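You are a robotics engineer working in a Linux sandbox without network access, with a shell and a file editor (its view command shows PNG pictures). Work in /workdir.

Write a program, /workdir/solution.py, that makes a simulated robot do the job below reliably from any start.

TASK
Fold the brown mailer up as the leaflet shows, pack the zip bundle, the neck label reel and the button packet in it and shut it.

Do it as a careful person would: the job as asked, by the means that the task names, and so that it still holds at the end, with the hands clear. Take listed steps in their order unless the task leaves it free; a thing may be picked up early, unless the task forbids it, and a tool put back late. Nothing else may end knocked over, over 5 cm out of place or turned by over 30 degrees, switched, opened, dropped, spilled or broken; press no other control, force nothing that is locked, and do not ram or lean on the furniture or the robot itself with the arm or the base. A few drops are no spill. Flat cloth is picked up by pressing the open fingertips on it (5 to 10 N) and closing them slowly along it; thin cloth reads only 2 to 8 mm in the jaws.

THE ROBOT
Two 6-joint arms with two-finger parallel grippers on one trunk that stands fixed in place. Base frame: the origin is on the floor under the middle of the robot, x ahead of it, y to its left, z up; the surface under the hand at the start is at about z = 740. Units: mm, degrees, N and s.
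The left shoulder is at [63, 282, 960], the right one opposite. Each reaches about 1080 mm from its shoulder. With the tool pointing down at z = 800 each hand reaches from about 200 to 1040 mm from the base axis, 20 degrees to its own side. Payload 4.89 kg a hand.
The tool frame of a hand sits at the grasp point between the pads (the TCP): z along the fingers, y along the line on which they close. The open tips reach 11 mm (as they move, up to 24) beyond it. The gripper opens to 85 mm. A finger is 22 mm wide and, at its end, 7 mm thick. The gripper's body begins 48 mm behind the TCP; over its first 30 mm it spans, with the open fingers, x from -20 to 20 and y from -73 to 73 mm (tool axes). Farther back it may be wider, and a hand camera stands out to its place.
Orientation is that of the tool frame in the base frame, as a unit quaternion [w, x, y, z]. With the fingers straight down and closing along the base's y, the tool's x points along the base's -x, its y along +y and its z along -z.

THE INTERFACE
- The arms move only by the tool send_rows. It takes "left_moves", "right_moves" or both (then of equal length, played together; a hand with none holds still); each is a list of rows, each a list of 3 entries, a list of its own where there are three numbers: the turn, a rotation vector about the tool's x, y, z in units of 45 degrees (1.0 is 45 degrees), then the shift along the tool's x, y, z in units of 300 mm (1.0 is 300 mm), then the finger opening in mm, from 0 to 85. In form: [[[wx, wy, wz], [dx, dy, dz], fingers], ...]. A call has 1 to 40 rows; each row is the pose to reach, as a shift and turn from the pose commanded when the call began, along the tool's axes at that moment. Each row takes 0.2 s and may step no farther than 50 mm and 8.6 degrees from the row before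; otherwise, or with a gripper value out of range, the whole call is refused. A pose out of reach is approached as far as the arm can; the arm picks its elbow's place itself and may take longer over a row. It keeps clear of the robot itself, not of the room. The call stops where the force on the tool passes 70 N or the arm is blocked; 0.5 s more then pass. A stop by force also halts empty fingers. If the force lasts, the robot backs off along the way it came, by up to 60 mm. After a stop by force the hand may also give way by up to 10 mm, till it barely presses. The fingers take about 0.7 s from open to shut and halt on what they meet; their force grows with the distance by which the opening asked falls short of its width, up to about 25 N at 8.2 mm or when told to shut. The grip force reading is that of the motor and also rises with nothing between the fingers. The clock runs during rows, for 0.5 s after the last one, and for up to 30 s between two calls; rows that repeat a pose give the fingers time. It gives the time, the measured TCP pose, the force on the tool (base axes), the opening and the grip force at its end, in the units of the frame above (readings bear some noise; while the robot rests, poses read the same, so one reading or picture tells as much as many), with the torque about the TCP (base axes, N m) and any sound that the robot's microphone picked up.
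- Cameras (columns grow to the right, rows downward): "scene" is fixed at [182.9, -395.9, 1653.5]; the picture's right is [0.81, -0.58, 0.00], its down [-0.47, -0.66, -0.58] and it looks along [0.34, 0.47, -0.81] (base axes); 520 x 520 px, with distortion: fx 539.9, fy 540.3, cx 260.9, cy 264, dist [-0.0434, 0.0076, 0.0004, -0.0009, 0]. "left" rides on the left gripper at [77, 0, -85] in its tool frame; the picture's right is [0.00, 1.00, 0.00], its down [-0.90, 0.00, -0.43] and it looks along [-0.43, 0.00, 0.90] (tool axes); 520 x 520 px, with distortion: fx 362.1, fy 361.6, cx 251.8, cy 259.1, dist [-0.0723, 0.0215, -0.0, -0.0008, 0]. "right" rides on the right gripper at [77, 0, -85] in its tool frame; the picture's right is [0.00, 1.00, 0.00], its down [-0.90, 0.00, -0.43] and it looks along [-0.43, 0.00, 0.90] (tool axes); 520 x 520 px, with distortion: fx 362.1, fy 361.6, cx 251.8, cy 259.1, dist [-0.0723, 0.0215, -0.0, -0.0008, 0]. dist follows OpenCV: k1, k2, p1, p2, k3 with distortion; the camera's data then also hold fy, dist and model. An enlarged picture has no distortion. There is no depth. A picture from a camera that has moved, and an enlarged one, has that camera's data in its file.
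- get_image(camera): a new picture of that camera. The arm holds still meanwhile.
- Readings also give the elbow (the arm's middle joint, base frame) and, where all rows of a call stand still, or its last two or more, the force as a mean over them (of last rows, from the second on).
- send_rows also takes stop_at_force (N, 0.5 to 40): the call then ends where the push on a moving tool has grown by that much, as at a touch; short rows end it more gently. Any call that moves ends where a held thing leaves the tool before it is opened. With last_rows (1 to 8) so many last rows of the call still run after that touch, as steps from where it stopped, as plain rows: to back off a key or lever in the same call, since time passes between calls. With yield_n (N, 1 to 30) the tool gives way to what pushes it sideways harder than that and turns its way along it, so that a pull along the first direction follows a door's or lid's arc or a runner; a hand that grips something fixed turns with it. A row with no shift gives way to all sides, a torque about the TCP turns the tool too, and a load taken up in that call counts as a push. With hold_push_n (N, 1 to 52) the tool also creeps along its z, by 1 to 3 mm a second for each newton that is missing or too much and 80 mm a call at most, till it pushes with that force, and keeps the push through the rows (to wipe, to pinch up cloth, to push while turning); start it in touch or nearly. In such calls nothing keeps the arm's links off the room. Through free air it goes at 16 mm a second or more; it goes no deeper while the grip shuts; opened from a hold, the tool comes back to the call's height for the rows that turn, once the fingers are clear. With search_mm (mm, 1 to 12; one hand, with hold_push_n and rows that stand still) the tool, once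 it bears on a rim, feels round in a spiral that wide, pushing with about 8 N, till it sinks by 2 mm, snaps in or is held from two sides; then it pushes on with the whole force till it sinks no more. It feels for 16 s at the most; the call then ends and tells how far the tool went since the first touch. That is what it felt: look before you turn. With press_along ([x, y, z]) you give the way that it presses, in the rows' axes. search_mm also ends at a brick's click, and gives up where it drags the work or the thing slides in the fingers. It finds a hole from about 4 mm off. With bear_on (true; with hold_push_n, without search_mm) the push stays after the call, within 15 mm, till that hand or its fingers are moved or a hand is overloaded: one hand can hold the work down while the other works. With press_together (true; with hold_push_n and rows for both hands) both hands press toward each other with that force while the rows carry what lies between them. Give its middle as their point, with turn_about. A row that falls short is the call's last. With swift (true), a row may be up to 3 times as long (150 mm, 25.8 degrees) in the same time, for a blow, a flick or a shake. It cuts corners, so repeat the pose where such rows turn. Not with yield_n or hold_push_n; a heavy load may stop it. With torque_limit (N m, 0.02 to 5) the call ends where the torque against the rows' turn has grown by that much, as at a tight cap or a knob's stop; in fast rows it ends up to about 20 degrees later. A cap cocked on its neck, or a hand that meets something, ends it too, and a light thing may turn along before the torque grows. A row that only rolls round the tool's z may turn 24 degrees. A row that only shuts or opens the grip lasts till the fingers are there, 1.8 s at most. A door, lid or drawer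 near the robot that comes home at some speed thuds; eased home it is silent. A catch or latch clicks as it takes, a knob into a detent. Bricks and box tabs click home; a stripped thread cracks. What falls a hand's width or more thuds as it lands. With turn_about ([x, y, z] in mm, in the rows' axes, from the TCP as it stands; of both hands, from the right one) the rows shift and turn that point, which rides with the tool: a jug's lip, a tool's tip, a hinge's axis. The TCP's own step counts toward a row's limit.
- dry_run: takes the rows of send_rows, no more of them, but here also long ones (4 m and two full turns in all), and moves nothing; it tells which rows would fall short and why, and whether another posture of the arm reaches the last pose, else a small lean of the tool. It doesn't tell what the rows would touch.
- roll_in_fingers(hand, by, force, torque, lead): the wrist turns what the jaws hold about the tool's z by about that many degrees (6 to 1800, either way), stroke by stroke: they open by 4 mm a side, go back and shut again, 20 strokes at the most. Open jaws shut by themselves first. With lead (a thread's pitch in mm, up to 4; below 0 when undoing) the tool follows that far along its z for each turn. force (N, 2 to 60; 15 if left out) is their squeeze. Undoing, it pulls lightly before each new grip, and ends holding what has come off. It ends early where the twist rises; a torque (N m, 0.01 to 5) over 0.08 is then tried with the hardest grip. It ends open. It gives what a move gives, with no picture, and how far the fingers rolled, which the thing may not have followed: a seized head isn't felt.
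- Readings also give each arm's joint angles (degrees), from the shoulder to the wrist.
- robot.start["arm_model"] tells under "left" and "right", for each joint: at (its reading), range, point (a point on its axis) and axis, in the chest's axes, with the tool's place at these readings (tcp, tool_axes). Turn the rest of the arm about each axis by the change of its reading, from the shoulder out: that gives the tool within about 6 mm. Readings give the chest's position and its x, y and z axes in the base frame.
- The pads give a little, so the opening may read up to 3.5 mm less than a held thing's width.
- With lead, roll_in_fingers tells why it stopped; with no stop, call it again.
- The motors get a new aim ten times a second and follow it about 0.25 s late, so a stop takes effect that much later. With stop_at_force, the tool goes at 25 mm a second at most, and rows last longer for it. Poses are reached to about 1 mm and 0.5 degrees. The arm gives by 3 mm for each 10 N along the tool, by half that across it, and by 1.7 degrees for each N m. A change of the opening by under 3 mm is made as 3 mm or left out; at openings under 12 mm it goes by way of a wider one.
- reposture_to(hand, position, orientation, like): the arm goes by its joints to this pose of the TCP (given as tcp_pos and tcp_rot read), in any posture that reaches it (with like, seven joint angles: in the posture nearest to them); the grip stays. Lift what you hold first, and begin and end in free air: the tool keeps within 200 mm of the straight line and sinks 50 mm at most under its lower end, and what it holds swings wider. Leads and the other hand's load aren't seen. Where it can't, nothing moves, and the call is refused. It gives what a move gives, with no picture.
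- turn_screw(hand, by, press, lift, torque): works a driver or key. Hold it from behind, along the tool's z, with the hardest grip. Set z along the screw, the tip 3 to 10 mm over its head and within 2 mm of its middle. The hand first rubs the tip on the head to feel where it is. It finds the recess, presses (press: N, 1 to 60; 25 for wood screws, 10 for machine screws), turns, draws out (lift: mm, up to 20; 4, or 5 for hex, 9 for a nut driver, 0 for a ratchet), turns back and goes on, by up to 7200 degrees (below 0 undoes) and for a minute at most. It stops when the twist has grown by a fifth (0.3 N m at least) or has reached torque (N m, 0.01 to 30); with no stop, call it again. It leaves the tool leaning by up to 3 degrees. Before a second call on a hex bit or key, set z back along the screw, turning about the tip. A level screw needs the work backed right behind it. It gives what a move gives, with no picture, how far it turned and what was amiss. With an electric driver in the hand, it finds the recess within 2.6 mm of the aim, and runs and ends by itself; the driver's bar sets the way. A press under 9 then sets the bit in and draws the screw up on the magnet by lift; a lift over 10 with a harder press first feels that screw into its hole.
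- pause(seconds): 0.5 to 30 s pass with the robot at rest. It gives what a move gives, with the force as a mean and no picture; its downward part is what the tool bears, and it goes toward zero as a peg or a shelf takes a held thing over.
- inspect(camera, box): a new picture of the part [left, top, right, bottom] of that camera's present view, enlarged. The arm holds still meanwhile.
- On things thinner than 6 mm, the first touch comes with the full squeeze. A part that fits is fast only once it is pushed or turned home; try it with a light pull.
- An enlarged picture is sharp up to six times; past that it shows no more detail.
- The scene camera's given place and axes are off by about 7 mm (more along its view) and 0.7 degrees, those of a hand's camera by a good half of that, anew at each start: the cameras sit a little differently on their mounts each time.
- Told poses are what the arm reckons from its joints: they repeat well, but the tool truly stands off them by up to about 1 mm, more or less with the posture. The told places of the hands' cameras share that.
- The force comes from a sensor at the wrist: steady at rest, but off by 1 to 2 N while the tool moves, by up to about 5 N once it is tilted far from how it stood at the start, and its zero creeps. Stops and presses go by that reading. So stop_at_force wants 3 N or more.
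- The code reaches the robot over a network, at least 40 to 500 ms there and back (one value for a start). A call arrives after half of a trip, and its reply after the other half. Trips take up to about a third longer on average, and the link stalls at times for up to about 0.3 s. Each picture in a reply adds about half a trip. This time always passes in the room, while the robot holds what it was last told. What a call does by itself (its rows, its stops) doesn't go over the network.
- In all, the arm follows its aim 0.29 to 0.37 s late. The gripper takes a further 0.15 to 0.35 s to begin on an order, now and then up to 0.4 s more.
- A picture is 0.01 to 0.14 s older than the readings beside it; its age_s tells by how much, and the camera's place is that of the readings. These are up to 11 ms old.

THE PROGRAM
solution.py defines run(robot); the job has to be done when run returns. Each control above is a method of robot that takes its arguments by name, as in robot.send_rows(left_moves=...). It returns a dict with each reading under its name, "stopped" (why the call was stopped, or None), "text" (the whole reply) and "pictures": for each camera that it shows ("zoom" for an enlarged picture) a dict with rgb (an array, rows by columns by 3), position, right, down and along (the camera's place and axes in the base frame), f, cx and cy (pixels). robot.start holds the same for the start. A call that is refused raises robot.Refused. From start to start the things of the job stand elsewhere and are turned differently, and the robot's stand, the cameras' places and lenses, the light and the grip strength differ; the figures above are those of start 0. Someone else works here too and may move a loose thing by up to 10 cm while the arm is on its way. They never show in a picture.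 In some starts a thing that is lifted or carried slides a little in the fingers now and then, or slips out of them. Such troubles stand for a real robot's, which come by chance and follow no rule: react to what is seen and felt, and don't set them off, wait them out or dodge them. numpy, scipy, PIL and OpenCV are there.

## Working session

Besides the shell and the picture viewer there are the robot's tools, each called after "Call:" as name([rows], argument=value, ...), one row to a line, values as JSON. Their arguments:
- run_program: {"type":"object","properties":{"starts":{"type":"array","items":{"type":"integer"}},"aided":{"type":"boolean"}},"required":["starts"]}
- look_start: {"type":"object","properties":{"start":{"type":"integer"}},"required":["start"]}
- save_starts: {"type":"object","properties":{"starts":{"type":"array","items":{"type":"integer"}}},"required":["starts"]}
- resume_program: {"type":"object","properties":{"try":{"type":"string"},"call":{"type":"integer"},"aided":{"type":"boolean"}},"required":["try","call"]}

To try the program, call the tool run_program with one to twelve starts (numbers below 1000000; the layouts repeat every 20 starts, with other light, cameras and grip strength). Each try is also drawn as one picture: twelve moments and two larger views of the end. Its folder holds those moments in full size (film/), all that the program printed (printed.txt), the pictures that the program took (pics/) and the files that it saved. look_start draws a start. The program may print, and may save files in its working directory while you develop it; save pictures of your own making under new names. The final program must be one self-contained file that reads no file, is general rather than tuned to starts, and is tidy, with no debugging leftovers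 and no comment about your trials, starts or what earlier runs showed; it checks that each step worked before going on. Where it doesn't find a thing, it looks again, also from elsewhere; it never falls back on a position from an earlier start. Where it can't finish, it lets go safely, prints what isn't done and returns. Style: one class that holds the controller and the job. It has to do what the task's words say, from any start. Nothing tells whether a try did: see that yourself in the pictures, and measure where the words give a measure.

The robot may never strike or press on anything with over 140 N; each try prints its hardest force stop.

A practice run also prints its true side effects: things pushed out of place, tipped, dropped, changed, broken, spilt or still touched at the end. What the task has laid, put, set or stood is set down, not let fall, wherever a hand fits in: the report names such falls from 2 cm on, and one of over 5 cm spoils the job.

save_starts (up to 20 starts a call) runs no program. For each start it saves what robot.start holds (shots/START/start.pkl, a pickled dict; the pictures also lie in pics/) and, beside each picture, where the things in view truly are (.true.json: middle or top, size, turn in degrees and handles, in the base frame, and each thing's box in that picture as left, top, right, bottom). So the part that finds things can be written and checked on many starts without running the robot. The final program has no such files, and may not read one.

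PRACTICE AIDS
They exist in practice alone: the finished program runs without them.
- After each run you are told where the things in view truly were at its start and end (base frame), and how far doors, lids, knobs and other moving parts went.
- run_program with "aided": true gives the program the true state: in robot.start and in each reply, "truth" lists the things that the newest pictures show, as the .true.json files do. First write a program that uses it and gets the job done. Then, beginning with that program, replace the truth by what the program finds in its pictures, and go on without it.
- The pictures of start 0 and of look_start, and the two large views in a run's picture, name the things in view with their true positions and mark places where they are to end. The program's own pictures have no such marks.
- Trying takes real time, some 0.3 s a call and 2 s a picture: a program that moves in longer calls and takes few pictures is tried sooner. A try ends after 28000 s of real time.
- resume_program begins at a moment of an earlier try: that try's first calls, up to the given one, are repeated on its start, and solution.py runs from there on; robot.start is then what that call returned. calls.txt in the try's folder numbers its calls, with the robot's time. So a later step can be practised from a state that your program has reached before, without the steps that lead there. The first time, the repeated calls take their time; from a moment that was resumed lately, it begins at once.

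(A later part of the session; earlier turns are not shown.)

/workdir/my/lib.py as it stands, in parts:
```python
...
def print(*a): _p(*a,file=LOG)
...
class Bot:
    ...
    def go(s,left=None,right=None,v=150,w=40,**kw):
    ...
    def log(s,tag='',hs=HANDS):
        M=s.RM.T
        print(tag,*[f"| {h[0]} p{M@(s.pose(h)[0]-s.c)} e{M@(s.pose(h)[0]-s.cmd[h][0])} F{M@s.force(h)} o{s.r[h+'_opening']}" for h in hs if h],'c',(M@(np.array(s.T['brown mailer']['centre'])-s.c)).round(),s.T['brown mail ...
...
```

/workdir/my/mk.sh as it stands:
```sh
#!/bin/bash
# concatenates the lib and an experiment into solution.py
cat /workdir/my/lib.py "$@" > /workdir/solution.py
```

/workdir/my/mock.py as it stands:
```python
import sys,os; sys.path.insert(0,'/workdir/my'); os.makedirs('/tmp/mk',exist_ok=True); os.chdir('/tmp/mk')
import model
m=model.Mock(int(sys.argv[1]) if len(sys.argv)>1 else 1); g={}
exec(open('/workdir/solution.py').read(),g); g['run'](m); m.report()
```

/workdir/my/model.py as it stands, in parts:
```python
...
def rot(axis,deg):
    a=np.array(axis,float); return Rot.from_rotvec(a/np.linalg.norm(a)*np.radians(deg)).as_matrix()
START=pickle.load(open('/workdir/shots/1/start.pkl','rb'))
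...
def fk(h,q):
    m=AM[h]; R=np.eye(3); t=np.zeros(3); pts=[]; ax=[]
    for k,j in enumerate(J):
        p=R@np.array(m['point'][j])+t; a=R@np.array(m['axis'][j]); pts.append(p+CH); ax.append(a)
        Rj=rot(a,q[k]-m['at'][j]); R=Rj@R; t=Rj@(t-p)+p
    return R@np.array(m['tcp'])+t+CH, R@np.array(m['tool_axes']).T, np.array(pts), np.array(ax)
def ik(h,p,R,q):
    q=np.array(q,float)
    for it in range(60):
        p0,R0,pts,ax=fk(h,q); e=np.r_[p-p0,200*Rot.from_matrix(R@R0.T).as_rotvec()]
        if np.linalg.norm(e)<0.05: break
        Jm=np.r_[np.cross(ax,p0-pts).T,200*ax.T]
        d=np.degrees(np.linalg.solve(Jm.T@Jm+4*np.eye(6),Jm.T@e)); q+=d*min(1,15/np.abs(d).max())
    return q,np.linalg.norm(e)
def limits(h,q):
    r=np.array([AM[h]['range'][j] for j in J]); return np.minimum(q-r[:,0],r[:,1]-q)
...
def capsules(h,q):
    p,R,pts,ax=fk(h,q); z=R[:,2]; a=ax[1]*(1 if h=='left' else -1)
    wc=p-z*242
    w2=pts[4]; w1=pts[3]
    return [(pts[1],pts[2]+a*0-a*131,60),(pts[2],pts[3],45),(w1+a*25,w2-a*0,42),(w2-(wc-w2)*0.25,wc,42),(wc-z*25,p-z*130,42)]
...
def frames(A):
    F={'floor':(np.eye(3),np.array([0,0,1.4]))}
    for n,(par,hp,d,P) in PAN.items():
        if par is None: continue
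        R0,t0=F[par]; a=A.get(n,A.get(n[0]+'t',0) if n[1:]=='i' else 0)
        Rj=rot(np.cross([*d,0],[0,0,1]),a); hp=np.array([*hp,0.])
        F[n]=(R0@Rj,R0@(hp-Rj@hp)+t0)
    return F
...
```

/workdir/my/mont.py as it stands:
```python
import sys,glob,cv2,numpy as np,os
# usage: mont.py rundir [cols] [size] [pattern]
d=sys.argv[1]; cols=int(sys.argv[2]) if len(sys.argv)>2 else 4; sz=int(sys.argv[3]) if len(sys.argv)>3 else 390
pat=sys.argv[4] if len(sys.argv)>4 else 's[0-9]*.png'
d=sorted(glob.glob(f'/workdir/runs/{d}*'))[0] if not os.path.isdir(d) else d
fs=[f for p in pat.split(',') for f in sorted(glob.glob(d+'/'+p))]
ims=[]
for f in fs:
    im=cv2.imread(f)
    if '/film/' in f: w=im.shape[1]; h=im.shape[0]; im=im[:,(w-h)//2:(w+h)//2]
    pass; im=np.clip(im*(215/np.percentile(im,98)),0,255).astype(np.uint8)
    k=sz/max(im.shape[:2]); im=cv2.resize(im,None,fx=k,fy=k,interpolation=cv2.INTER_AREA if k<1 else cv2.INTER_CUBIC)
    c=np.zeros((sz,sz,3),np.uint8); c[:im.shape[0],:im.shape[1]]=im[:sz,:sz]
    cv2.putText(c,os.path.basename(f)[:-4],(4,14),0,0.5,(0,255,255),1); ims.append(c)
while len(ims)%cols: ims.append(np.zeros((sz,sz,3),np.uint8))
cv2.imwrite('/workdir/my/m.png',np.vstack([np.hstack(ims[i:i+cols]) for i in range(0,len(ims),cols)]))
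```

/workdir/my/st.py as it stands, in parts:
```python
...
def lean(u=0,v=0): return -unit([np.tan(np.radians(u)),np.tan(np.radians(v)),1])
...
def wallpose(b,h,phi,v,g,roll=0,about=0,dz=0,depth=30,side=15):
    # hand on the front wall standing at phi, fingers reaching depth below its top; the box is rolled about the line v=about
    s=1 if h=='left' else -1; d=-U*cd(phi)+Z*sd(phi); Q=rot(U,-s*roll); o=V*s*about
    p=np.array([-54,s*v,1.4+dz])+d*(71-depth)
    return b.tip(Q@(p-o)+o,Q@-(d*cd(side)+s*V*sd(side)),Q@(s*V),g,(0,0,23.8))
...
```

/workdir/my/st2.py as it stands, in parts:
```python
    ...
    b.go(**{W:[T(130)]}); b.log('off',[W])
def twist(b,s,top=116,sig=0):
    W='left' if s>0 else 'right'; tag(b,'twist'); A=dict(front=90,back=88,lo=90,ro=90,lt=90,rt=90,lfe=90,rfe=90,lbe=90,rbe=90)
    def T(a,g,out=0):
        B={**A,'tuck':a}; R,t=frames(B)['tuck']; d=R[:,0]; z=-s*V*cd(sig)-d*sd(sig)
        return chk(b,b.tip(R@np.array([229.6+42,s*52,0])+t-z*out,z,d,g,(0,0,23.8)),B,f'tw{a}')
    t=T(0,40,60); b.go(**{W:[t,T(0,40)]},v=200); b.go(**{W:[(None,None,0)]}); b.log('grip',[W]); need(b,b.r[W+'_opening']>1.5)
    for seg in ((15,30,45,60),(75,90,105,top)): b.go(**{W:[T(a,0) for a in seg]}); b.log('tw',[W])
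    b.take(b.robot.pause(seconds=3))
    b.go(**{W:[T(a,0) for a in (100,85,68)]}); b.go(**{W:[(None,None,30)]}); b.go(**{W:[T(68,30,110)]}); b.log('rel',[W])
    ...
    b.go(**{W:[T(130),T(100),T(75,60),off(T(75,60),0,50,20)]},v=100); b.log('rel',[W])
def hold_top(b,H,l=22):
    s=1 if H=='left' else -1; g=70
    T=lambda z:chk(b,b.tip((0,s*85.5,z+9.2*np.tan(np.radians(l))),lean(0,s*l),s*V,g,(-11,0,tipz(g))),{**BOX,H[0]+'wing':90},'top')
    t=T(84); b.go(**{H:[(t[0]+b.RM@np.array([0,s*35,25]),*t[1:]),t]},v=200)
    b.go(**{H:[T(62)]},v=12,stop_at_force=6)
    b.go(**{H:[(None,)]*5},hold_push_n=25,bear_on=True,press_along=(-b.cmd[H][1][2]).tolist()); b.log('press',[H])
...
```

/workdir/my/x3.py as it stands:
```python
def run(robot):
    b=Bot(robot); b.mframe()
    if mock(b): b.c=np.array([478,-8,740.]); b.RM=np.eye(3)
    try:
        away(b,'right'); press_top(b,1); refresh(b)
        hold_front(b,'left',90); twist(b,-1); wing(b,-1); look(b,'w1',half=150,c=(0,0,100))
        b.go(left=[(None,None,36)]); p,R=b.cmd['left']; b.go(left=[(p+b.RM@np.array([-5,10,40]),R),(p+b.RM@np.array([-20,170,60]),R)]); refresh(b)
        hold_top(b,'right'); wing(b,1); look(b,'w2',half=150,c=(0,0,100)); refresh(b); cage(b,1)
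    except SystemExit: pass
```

```bash
cd /workdir/my; cat > /tmp/t.py <<'E'
import sys; sys.path.insert(0,'/workdir/my')
from model import *
def unit(v): v=np.array(v,float); return v/np.linalg.norm(v)
def frame(z,x):
    z=unit(z); x=np.array(x,float); x=unit(x-z*(x@z)); return np.stack([x,np.cross(z,x),z],1)
from scipy.spatial.transform import Slerp
for h,s in (('right',-1),('left',1)):
  for bx in (425,600):
    for sig in (-20,-10,0,15,45,60):
        q=np.array(START[h+'_joint angles'])[J]; c=np.array([bx,-10,740.]); out=[]
        def P(a,o=0):
            R,t=frames(dict(back=88,tuck=a))['tuck']; d=R[:,0]; z=-s*np.array([0,1,0])*np.cos(np.radians(sig))-d*np.sin(np.radians(sig))
            return c+R@np.array([271.6,s*58,0])+t-z*(o+24),frame(z,d)
        p0,R0=fk(h,q)[:2]; p1,R1=P(0,60); S=Slerp([0,1],Rot.from_matrix([R0,R1]))
        path=[(p0+(p1-p0)*f,S(f).as_matrix()) for f in np.linspace(0,1,25)]+[P(0,o) for o in(40,20)]+[P(a) for a in range(0,115,6)]+[P(68,o) for o in (0,40,80)]
        m=1;lo=1e9;li=1e9;w=1e9;ch=1e9
        for p,R in path:
            q,e=ik(h,p,R,q); m=min(m,abs(np.sin(np.radians(q[4])))); C=capsules(h,q); lo=min(lo,min(min(a[2],b[2])-r for a,b,r in C[2:])-740); li=min(li,limits(h,q).min()); w=min(w,620-max(max(a[1],b[1])+r for a,b,r in C)); ch=min(ch,min(min(a[0],b[0])-r for a,b,r in C[2:]))
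        print(h,bx,sig,'sing %.2f low %d lim %d wall %d minx %d'%(m,lo,li,w,ch))
E
python3 /tmp/t.py
```

```text
right 425 -20 sing 0.35 low 56 lim 47 wall 790 minx 440
right 425 -10 sing 0.20 low 115 lim 42 wall 796 minx 407
right 425 0 sing 0.11 low 119 lim 37 wall 796 minx 354
right 425 15 sing 0.11 low -4 lim -34 wall 794 minx 198
right 425 45 sing 0.59 low -69 lim -36 wall 754 minx 106
right 425 60 sing 0.87 low -85 lim -35 wall 692 minx 87
right 600 -20 sing 0.34 low 56 lim 22 wall 790 minx 496
right 600 -10 sing 0.19 low 115 lim 32 wall 796 minx 496
right 600 0 sing 0.08 low 119 lim 63 wall 796 minx 496
right 600 15 sing 0.11 low -14 lim -3 wall 794 minx 363
right 600 45 sing 0.65 low -68 lim -11 wall 754 minx 300
right 600 60 sing 0.87 low -84 lim -13 wall 722 minx 258
left 425 -20 sing 0.34 low 56 lim 40 wall 16 minx 440
left 425 -10 sing 0.18 low 115 lim 41 wall 23 minx 409
left 425 0 sing 0.07 low 119 lim 37 wall 34 minx 361
left 425 15 sing 0.12 low -17 lim -25 wall 56 minx 201
left 425 45 sing 0.68 low -69 lim -33 wall 82 minx 128
left 425 60 sing 0.87 low -85 lim -31 wall 82 minx 90
left 600 -20 sing 0.33 low 56 lim 16 wall 14 minx 527
left 600 -10 sing 0.18 low 115 lim 22 wall 20 minx 527
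left 600 0 sing 0.05 low 119 lim 63 wall 31 minx 527
left 600 15 sing 0.11 low -19 lim 0 wall 53 minx 374
left 600 45 sing 0.69 low -69 lim -9 wall 82 minx 304
left 600 60 sing 0.87 low -84 lim -11 wall 82 minx 260
```

```bash
cd /workdir/my; python3 - <<'E'
s=open('st2.py').read()
s=s.replace("def twist(b,s,top=116,sig=0):","""def swing(b,H,a):
    b.RM=rot(Z,a); b.go(**{H:[wallpose(b,H,90,30,0,dz=0)]},v=60,w=20); b.log('swung',[H])
def twist(b,s,top=114,sig=5):""")
s=s.replace("np.array([229.6+42,s*52,0])","np.array([229.6+42,s*56,0])").replace("def hold_top(b,H,l=22)","def hold_top(b,H,l=24)")
open('st2.py','w').write(s)
s=open('x3.py').read()
s=s.replace("twist(b,-1); wing","swing(b,'left',27); twist(b,-1); p,R=b.cmd['right']; b.go(right=[(p+b.RM@np.array([60,-20,0]),frame(b.RM@lean(0,-60),Z))]); swing(b,'left',0); wing")
open('x3.py','w').write(s)
E
./mk.sh st.py st2.py x3.py; python3 mock.py; grep -E "chk (tw1|top)" /tmp/mk/log.txt | uniq | cut -c8-150
```

```text
time 130 calls 58
tw15 tuck:-1pad+
tw105 tuck:-1pad+
tw114 tuck:-1pad+ rwing:2knu2-
tw100 tuck:-1pad+
top tuck:7plug rwing:2pad-
top front:5fin+ back:7fin- rfe:-1pad+ rbe:-1pad- rwing:7fin- ro:-1pad+ rt:-1fin+ ri:-1pad+
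```

```bash
cd /workdir; tail -2 runs/022*/calls.txt
```

```text
122 296.4 s send_rows
123 296.8 s inspect
```

Call:
resume_program(try="022_start1", call=123, aided=true)

```text
start 1: the program ran to its end; ended at 446 s after 58 calls; force stops 0; side effects: none; picture: runs/023_start1/film.png
truly, at the start (base frame, mm): brown mailer middle [522.0, 34.0, 741.0], turned -99.0 degrees; zip bundle middle [428.0, 399.0, 748.0], turned 126.0 degrees; brown mailer inside top [526.0, 34.0, 743.0], turned -99.0 degrees; neck label reel middle [400.0, -248.0, 748.0], turned -98.0 degrees; button packet middle [542.0, -274.0, 748.0], turned 82.0 degrees; brown mailer right lid wing middle [681.0, -99.0, 741.0], turned to 0.0 degrees (shut 90.0, open 0.0); brown mailer right back ear middle [592.0, -91.0, 741.0], turned to 0.0 degrees (shut 90.0, open 0.0); brown mailer right inner wall middle [491.0, -169.0, 741.0], turned to 0.0 degrees (shut 90.0, open 0.0); brown mailer right wall top middle [497.0, -132.0, 741.0], turned to 0.0 degrees (shut 90.0, open 0.0); brown mailer right outer wall middle [503.0, -93.0, 741.0], turned to -0.0 degrees (shut 90.0, open 0.0); brown mailer lid middle [698.0, 8.0, 741.0], turned to -0.0 degrees (shut 90.0, open 0.0); brown mailer tuck flap middle [781.0, -5.0, 741.0], turned to -0.0 degrees (shut 90.0, open 0.0); brown mailer back wall middle [611.0, 21.0, 741.0], turned to -0.0 degrees (shut 90.0, open 0.0); brown mailer left inner wall middle [553.0, 238.0, 741.0], turned to 0.0 degrees (shut 90.0, open 0.0); brown mailer left wall top middle [547.0, 200.0, 741.0], turned to 0.0 degrees (shut 90.0, open 0.0); brown mailer left back ear middle [626.0, 134.0, 741.0], turned to 0.0 degrees (shut 90.0, open 0.0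)
truly, at the end (base frame, mm): brown mailer middle [458.0, -5.0, 741.0], turned -86.0 degrees; brown mailer inside top [462.0, -5.0, 743.0], turned -86.0 degrees; neck label reel middle [400.0, -248.0, 748.0], turned -98.0 degrees; button packet middle [547.0, -285.0, 748.0], turned 84.0 degrees; brown mailer left wall top middle [452.0, 85.0, 812.0], turned to 91.6 degrees (shut 90.0, open 0.0); brown mailer right wall top middle [465.0, -95.0, 813.0], turned to 83.2 degrees (shut 90.0, open 0.0); brown mailer left outer wall middle [452.0, 88.0, 777.0], turned to 89.6 degrees (shut 90.0, open 0.0); brown mailer right outer wall middle [465.0, -99.0, 777.0], turned to 89.7 degrees (shut 90.0, open 0.0); brown mailer left lid wing middle [454.0, 77.0, 784.0], turned to 90.1 degrees (shut 90.0, open 0.0); brown mailer left front ear middle [421.0, 82.0, 776.0], turned to 89.5 degrees (shut 90.0, open 0.0); brown mailer left inner wall middle [452.0, 81.0, 777.0], turned to 87.8 degrees (shut 90.0, open 0.0); brown mailer right front ear middle [435.0, -97.0, 776.0], turned to 89.5 degrees (shut 90.0, open 0.0); brown mailer left back ear middle [481.0, 87.0, 775.0], turned to 89.5 degrees (shut 90.0, open 0.0); brown mailer right lid wing middle [466.0, -87.0, 784.0], turned to 89.2 degrees (shut 90.0, open 0.0); brown mailer right inner wall middle [465.0, -91.0, 778.0], turned to 96.2 degrees (shut 90.0, open 0.0); brown mailer right back ear middle [494.0, -93.0, 775.0], turned to 89.5 degrees (shut 90.0, open 0.0)
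truly, parts that move: brown mailer right lid wing turns from 90 (shut) to 0 (open) degrees: 0 at the start, -0.9 to 156.4 on the way, 89.2 at the end; brown mailer right back ear turns from 90 (shut) to 0 (open) degrees: 0 at the start, -1.1 to 144.8 on the way, 89.5 at the end; brown mailer right inner wall turns from 90 (shut) to 0 (open) degrees: 0 at the start, 0 to 97.2 on the way, 96.2 at the end; brown mailer right wall top turns from 90 (shut) to 0 (open) degrees: 0 at the start, 0 to 91 on the way, 83.2 at the end; brown mailer right outer wall turns from 90 (shut) to 0 (open) degrees: -0 at the start, -0 to 90.3 on the way, 89.7 at the end; brown mailer lid turns from 90 (shut) to 0 (open) degrees: -0 at the start, -2.9 to 91.5 on the way, 91.4 at the end; brown mailer tuck flap turns from 90 (shut) to 0 (open) degrees: -0 at the start, -0 to 114.2 on the way, 88.2 at the end; brown mailer back wall turns from 90 (shut) to 0 (open) degrees: -0 at the start, -0 to 91.7 on the way, 91.1 at the end
```

```bash
cd /workdir; cut -c1-250 runs/023*/log.txt | sed 's/ e\[[^]]*\]//g; s/ [lr][fb]e=[0-9]*//g; s/ [lr]O=[0-9]*//g'; python3 my/mont.py 023 3 400
```

```text
   SOUND heard: click, click
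top | l p[-7.5 87.6 98.9] F[-0.6  0.6  1.3] o0.0 c [0. 0. 1.] -89.0 b=89 f=90 lI=95 lT=85 rT=83
top | l p[-7.4 87.1 98.1] F[-0.7 -0.2  1.4] o0.0 c [0. 0. 1.] -89.0 b=89 f=90 lI=88 lT=92 rT=83
off | l p[ -8.4  88.3 153.8] F[-0.7  0.1 -0.5] o0.0 c [0. 0. 1.] -89.0 b=89 f=90 lI=88 lT=92
pinch | l p[-54.3  35.4  64.8] F[-1.8 -0.5 -0.1] o3.0 c [-1.  0.  2.] -89.0 b=89 f=90 lI=88 lT=92 rI=96 rT=83
held | l p[-54.3  35.5  64.7] F[-2.5  0.7  5.3] o3.0 c [-1.  0.  2.] -89.0 b=89 f=90 lI=88 lT=92 rI=96 rT=83
swung | l p[-54.1  35.9  64.8] F[-1.1  0.2  0.2] o3.0 c [-1.  0.  2.] -63.0 b=89 f=90 lI=88 lT=92 rI=96 rT=83
== twist t=320
grip | r p[ 62.1 -80.1 219.2] F[-4.  -2.9 -1.3] o3.0 c [-1.  0.  2.] -63.0 b=89 f=90 lI=88 lT=92 Lid=-3
tw | r p[ 22.7 -80.4 199.6] F[-4.4 -1.6  3.1] o3.0 c [0. 1. 2.] -63.0 b=89 f=90 lI=88 lT=92 rT=83 tFlap=60
tw | r p[ 19.  -80.2 160.6] F[-4.6 -0.5  7.8] o3.3 c [0. 1. 2.] -63.0 b=89 f=90 lI=88 lT=92 rT=83 tFlap=114
rel | r p[  11.5 -189.9  197.1] F[-3.7 -2.9 -0.6] o30.0 c [0. 0. 2.] -63.0 b=89 f=90 lI=88 lT=92 rI=96
swung | l p[-54.1  35.9  65.3] F[-1.6  0.2  0. ] o3.0 c [-1.  1.  2.] -90.0 b=89 f=90 lI=88 lT=92 rI=96
== wing right t=348
w40 | r p[  41.  -145.1  142. ] F[-0.4 -4.1 -0.2] o24.4 c [-1.  0.  2.] -91.0 b=91 f=90 lI=88 lT=92 Lid=4 rLidWing=32 rT=83
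w100 | r p[ 35.  -99.8 143.6] F[-2.1 -6.3 -0.6] o48.1 c [0. 1. 3.] -90.0 f=91 lI=88 lT=92 Lid=2 rI=96 rLidWing=99 rT=83
w158 | r p[ 47.9 -60.9 144.6] F[-3.1 -4.3  0.8] o22.9 c [0. 1. 2.] -90.0 f=90 lI=88 lT=92 Lid=-2 rLidWing=156 rT=83 tFlap=65
rel | r p[  37.3 -170.7  164.3] F[-2.6 -3.8 -0.5] o44.0 c [-1.  1.  2.] -90.0 b=90 f=90 lI=88 lT=92 rLidWing=89 rT=83
  look w1 [0. 1. 2.] -90.0 0 b=90 f=90 lI=88 lT=92 rLidWing=89 rT=83
press | r p[   1.7 -102.5   86. ] F[-3.2 -1.8 23.4] o72.5 c [0. 0. 1.] -90.0 b=90 f=90 lT=92 rI=96 rLidWing=89 rT=83 tFlap=65
== wing left t=379
w40 | l p[ 39.3 144.1 143.8] F[-2.2  1.   0. ] o24.8 c [-2.  1.  2.] -89.0 lLidWing=29 lT=92 Lid=8 rI=96 rLidWing=89 rT=83
w100 | l p[ 33.4  98.5 145. ] F[-3.3  0.5  1. ] o48.8 c [-3.  1.  3.] -88.0 lLidWing=102 lT=92 Lid=3 rI=96 rLidWing=89 rT=83
w158 | l p[ 45.8  59.8 146.5] F[-5.   0.1  0.2] o22.9 c [-3.  1.  2.] -88.0 lLidWing=158 lT=92 Lid=-2 rI=96 rLidWing=89 rT=83 tFlap=65
rel | l p[ 35.7 169.8 165.4] F[-3.4 -1.3  0.1] o44.0 c [-3.  1.  1.] -88.0 b=90 f=90 lLidWing=90 lT=92 rI=96 rLidWing=89 rT=83
  look w2 [-3.  1.  1.] -88.0 0 b=90 f=90 lLidWing=90 lT=92 rI=96 rLidWing=89 rT=83
== cage t=398
c7 | l p[ 35.6   9.5 177.4] F[-1.   0.3  3.2] o47.7 c [0. 0. 1.] -88.0 b=90 f=90 lLidWing=90 Lid=6 rI=96 rLidWing=89 rT=83 tFlap=110
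  look cage [0. 0. 1.] -88.0 0 b=90 f=90 lLidWing=90 Lid=6 rI=96 rLidWing=89 rT=83 tFlap=110
c30 | l p[  0.9   9.4 159.8] F[ 0.2 -0.7  5. ] o41.1 c [0. 0. 1.] -88.0 b=91 lLidWing=90 lT=92 Lid=26 rI=96 rLidWing=89 rT=83 tFlap=112
c46 | l p[-16.2   9.5 142.8] F[-2.   0.5  4.4] o41.1 c [0. 0. 1.] -88.0 f=90 lLidWing=90 lT=92 Lid=41 rI=96 rLidWing=89 rT=83 tFlap=114
  look cage [0. 0. 1.] -88.0 0 f=90 lLidWing=90 lT=92 Lid=41 rI=96 rLidWing=89 rT=83 tFlap=114
c58 | l p[-19.5   9.7 123.8] F[-2.9  0.4  5.8] o48.5 c [0. 0. 1.] -88.0 f=90 lLidWing=90 lT=92 Lid=53 rI=96 rLidWing=89 rT=83 tFlap=114
STOP stopped in row 2 (left hand): the held thing left the tool; the commanded pose is now the measured one
c67 | l p[-24.2   9.5 117.4] F[0.2 0.1 2.3] o46.6 c [0. 0. 1.] -88.0 f=90 lLidWing=90 lT=92 Lid=61 rI=96 rLidWing=89 rT=83 tFlap=111
  look cage [0. 0. 1.] -88.0 0 f=90 lLidWing=90 lT=92 Lid=61 rI=96 rLidWing=89 rT=83 tFlap=111
l78 | l p[-56.1   9.9 103.4] F[1.8 1.  2.1] o81.0 c [0. 0. 1.] -88.0 f=90 lLidWing=90 lT=92 Lid=75 rI=96 rLidWing=89 rT=83 tFlap=102
STOP stopped in row 2 (right hand): the held thing left the tool; the commanded pose is now the measured one
l87 | l p[-75.8   9.9  93.1] F[-0.3  0.4  1.8] o80.7 c [-17.   2.   1.] -86.0 f=90 lI=88 lLidWing=90 lT=92 Lid=84 rLidWing=89 rT=83 tFlap=96
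home | l p[-73.5  10.   80.6] F[ 2.6  1.4 10.8] o83.2 c [-17.   2.   1.] -86.0 f=89 lI=88 lLidWing=90 lT=92 Lid=92 rLidWing=89 rT=83 tFlap=88
off | l p[-76.7  10.3 155.9] F[-0.8  0.  -0.8] o80.3 c [-17.   2.   1.] -86.0 f=89 lI=88 lLidWing=90 lT=92 Lid=91 rLidWing=89 rT=83 tFlap=88
  look shut [-17.    1.6   1. ] -86.0 0 lI=88 lLidWing=90 lT=92 rI=96 rLidWing=89 rT=83
end | l p[-32.  260.1 203.5] F[-1.1  0.2 -0.1] o0.0 c [-17.   2.   1.] -86.0 lI=88 lLidWing=90 lT=92 rI=96 rLidWing=89 rT=83
```

View /workdir/my/m.png

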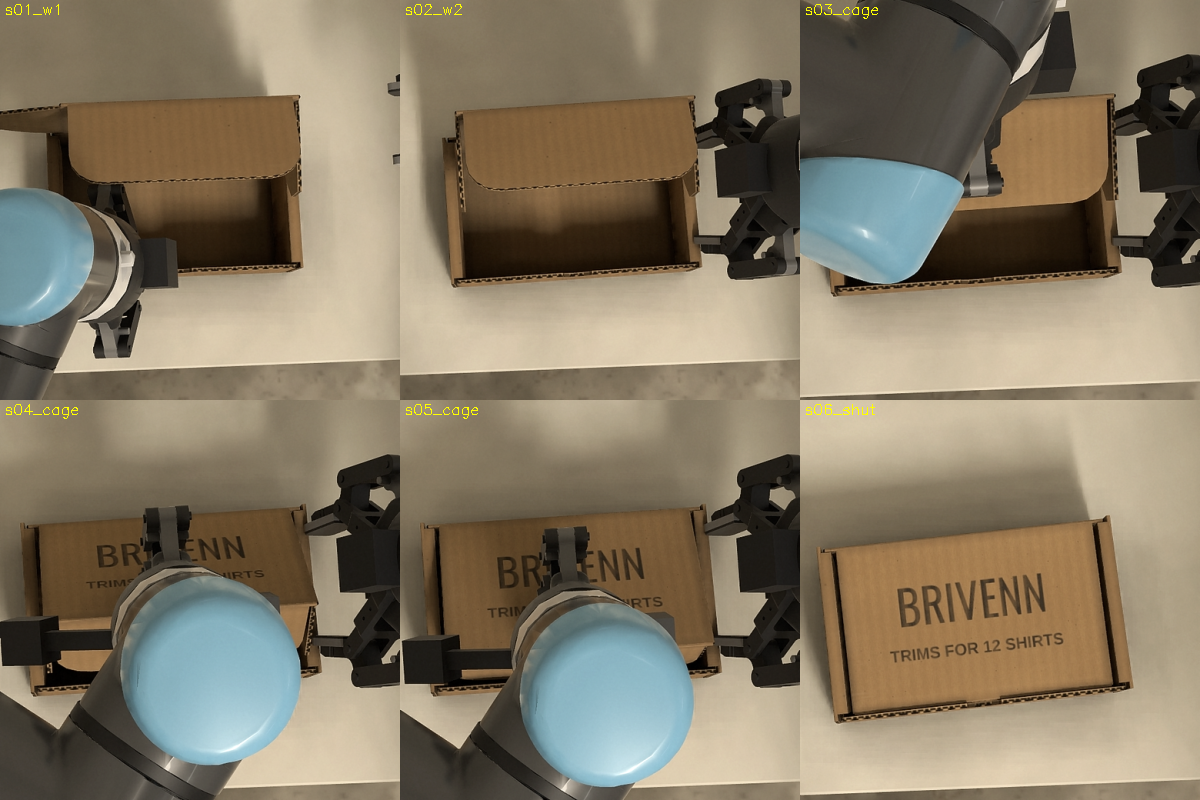

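```bash
cd /workdir
cat runs/023*/printed.txt | head; cp -r my /tmp/my_bak_023
```

```text
(no output)
```

```bash
cd /workdir; ls; ls my; cat my/lib.py
```

```text
my
pics
runs
shots
solution.py
start0
blank.png
e1.py
e2.py
e3.py
e4.py
e5.py
g1.py
g2.py
g3.py
geo.py
leaf.png
lib.py
m.png
mk.sh
mock.py
model.py
mont.py
r1.png
r1.py
rect.py
scenes0.png
scenes12.png
scenes18.png
scenes6.png
st.py
st2.py
tab.py
tops.png
tops.py
u.py
x1.py
x2.py
x3.py
import numpy as np, cv2
from scipy.spatial.transform import Rotation as Rot
HANDS=('left','right')
LOG=open('log.txt','w',buffering=1)
_p=print
def print(*a): _p(*a,file=LOG)
np.set_printoptions(suppress=True,precision=1,linewidth=200)
def rot(axis,deg):
    a=np.array(axis,float); return Rot.from_rotvec(a/np.linalg.norm(a)*np.radians(deg)).as_matrix()
def unit(v):
    v=np.array(v,float); return v/np.linalg.norm(v)
def frame(z,x):
    z=unit(z); x=np.array(x,float); x=unit(x-z*(x@z)); return np.stack([x,np.cross(z,x),z],1)
DOWN=frame([0,0,-1],[-1,0,0])
def ang(Ra,Rb): return np.degrees(Rot.from_matrix(Ra.T@Rb).magnitude())
def split(R):
    z=R[:,2]; a=np.cross([0,0,-1.],z); n=np.linalg.norm(a); sw=a/max(n,1e-9)*np.arctan2(n,-z[2])
    x=Rot.from_rotvec(-sw).apply(R[:,0]); return np.array([sw[0],sw[1],np.arctan2(-x[1],-x[0])])
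def join(a): return Rot.from_rotvec([a[0],a[1],0]).as_matrix()@Rot.from_rotvec([0,0,a[2]]).as_matrix()@DOWN
def between(Ra,Rb,f): return join(split(Ra)*(1-f)+split(Rb)*f)
def turn(Ra,Rb): return sum(ang(between(Ra,Rb,f),between(Ra,Rb,f+.25)) for f in (0,.25,.5,.75))
class Bot:
    def __init__(s,robot):
        s.clicks=0; s.robot=robot; s.r=robot.start; s.cmd={}; s.grip={}; s.T={}
        for h in HANDS:
            s.sync(h); s.grip[h]=float(np.clip(s.r[h+'_opening'],0,85))
            if s.grip[h]<5: s.grip[h]=0
        s.take(s.r); s.n=0
    def take(s,r):
        if 'left_tcp_pos' in r: s.r=r
        for l in (r.get('text') or '').split('\n'):
            if any(w in l.lower() for w in ('click','thud','sound','heard')): print('   SOUND',l[:160]); s.clicks+='click' in l
        t=r.get('truth')
        if t:
            if isinstance(t,dict): t=t['things']
            for x in t: s.T[x['name'].replace('brown mailer ','')]=x
            s.seen=[x['name'].replace('brown mailer ','') for x in t]
        return r
    def pose(s,h):
        q=s.r[h+'_tcp_rot']; return np.array(s.r[h+'_tcp_pos'],float),Rot.from_quat([q[1],q[2],q[3],q[0]]).as_matrix()
    def force(s,h): return np.array(s.r[h+'_force'])
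    def sync(s,h): s.cmd[h]=s.pose(h)
    def go(s,left=None,right=None,v=150,w=40,**kw):
        # each: list of (p,R,g)
        W={h:x for h,x in (('left',left),('right',right)) if x is not None}
        n=max(len(x) for x in W.values())
        cur={h:(*s.cmd[h],s.grip[h]) for h in W}; rows={h:[] for h in W}
        for i in range(n):
            nxt={}
            for h,x in W.items():
                t=x[min(i,len(x)-1)]; t=list(t)+[None]*(3-len(t))
                nxt[h]=tuple(cur[h][j] if t[j] is None else t[j] for j in range(3))
            k=max(1,*[int(np.ceil(max(np.linalg.norm(nxt[h][0]-cur[h][0])/(v*.2),turn(nxt[h][1],cur[h][1])/(w*.2))-1e-6)) for h in W])
            for h in W:
                for j in range(1,k+1):
                    f=j/k; rows[h].append((cur[h][0]+f*(np.array(nxt[h][0])-cur[h][0]),between(cur[h][1],nxt[h][1],f),nxt[h][2]))
            cur={h:(np.array(nxt[h][0],float),nxt[h][1],nxt[h][2]) for h in W}
        N=len(next(iter(rows.values())))
        for a in range(0,N,40):
            args={}; st=dict(s.cmd)
            for h in W:
                p0,R0=s.cmd[h]
                args[h+'_moves']=[[(Rot.from_matrix(R0.T@R).as_rotvec()/(np.pi/4)).tolist(),(R0.T@(p-p0)/300).tolist(),float(g)] for p,R,g in rows[h][a:a+40]]
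            r=s.take(s.robot.send_rows(**args,**kw))
            for h in W:
                p,R,g=rows[h][a:a+40][-1]; s.cmd[h]=(p,R); s.grip[h]=g
                if r['stopped']:
                    m=s.pose(h); pts=[st[h]]+[x[:2] for x in rows[h][a:a+40]]; best=None
                    for (pa,Ra),(pb,Rb) in zip(pts,pts[1:]):
                        d=pb-pa; f=np.clip((m[0]-pa)@d/max(d@d,1e-9),0,1); q=pa+f*d; e=np.linalg.norm(q-m[0])
                        if best is None or e<best[0]: best=(e,q,Ra@Rot.from_rotvec(f*Rot.from_matrix(Ra.T@Rb).as_rotvec()).as_matrix())
                    s.cmd[h]=best[1:]
                elif 'hold_push_n' in kw or 'yield_n' in kw: s.sync(h)
            if r['stopped']:
                
                if 'changed by as' not in r['stopped']: print('STOP',r['stopped'][:200])
                break
        return r
    def snap(s,name,cam,box=None):
        r=s.take(s.robot.inspect(camera=cam,box=box) if box is not None else s.robot.get_image(camera=cam))
        p=r['pictures']['zoom' if box is not None else cam]
        s.n+=1
        cv2.imwrite(f's{s.n:02d}_{name}.png',p['rgb'][:,:,::-1]); return p
    def log(s,tag='',hs=HANDS):
        M=s.RM.T
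        print(tag,*[f"| {h[0]} p{M@(s.pose(h)[0]-s.c)} e{M@(s.pose(h)[0]-s.cmd[h][0])} F{M@s.force(h)} o{s.r[h+'_opening']}" for h in hs if h],'c',(M@(np.array(s.T['brown mailer']['centre'])-s.c)).round(),s.T['brown mailer']['yaw'],s.angs())
    def angs(s):
        sh=lambda k:''.join({'wing':'Wing','wall':'','lid':'Lid','flap':'Flap','ear':'e','outer':'O','inner':'I','top':'T'}.get(w,w[0]) for w in k.split())
        return ' '.join(f"{sh(k)}={s.T[k]['now']:.0f}" for k in sorted(s.seen) if 'now' in s.T[k] and abs(s.T[k]['now'])>1.5)
    def mframe(s):
        c=np.array(s.T['brown mailer']['centre'],float); a0=np.radians(s.T['brown mailer']['yaw']+90)
        s.c=np.array([c[0],c[1],740.]); s.a=a0; s.RM=rot([0,0,1],np.degrees(a0))
    def P(s,u,v,z): return s.c+s.RM@np.array([u,v,z],float)
    def tip(s,p,z=(0,0,-1),x=(-1,0,0),g=0,off=(0,0,24)):
        R=s.RM@frame(z,x); return (s.P(*p)-R@np.array(off,float),R,g)
    def angles(s,tag=''):
        sh=lambda k:''.join(w[0] if w not in('wing','wall','lid','flap') else w[:2] for w in k.split())
        m=s.T['brown mailer']
        print(tag,'ANG',m['centre'],m['yaw'],m['tilt'],{k:round(s.T[k]['now']) for k in s.seen if 'now' in s.T[k] and abs(s.T[k]['now'])>0.5})
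    def hold(s,h,p,z,x,g=0,F=30):
        off=(0,0,24 if g<10 else 11 if g>80 else 22)
        s.go(**{h:[s.tip((*p,110),z,x,g,off),s.tip((*p,14),z,x,g,off)]})
        s.go(**{h:[s.tip((*p,-5),z,x,g,off)]},v=10,stop_at_force=8)
        s.go(**{h:[(None,)]*5},hold_push_n=F,bear_on=True)
    def fing(s,p,d,lean,side=1):
        # tip edge at p, finger leaning outward (along d) by lean; side=1: camera on the outer side
        d=np.array(d,float); t=np.radians(lean); f=d*np.sin(t)+np.array([0,0,np.cos(t)])
        return s.tip(p,-f,d*side,0,(-11*side,0,23.8))
    def now(s,k): return s.T[k]['now']
Z=np.array([0,0,1.])
def sd(a): return np.sin(np.radians(a))
def cd(a): return np.cos(np.radians(a))
```

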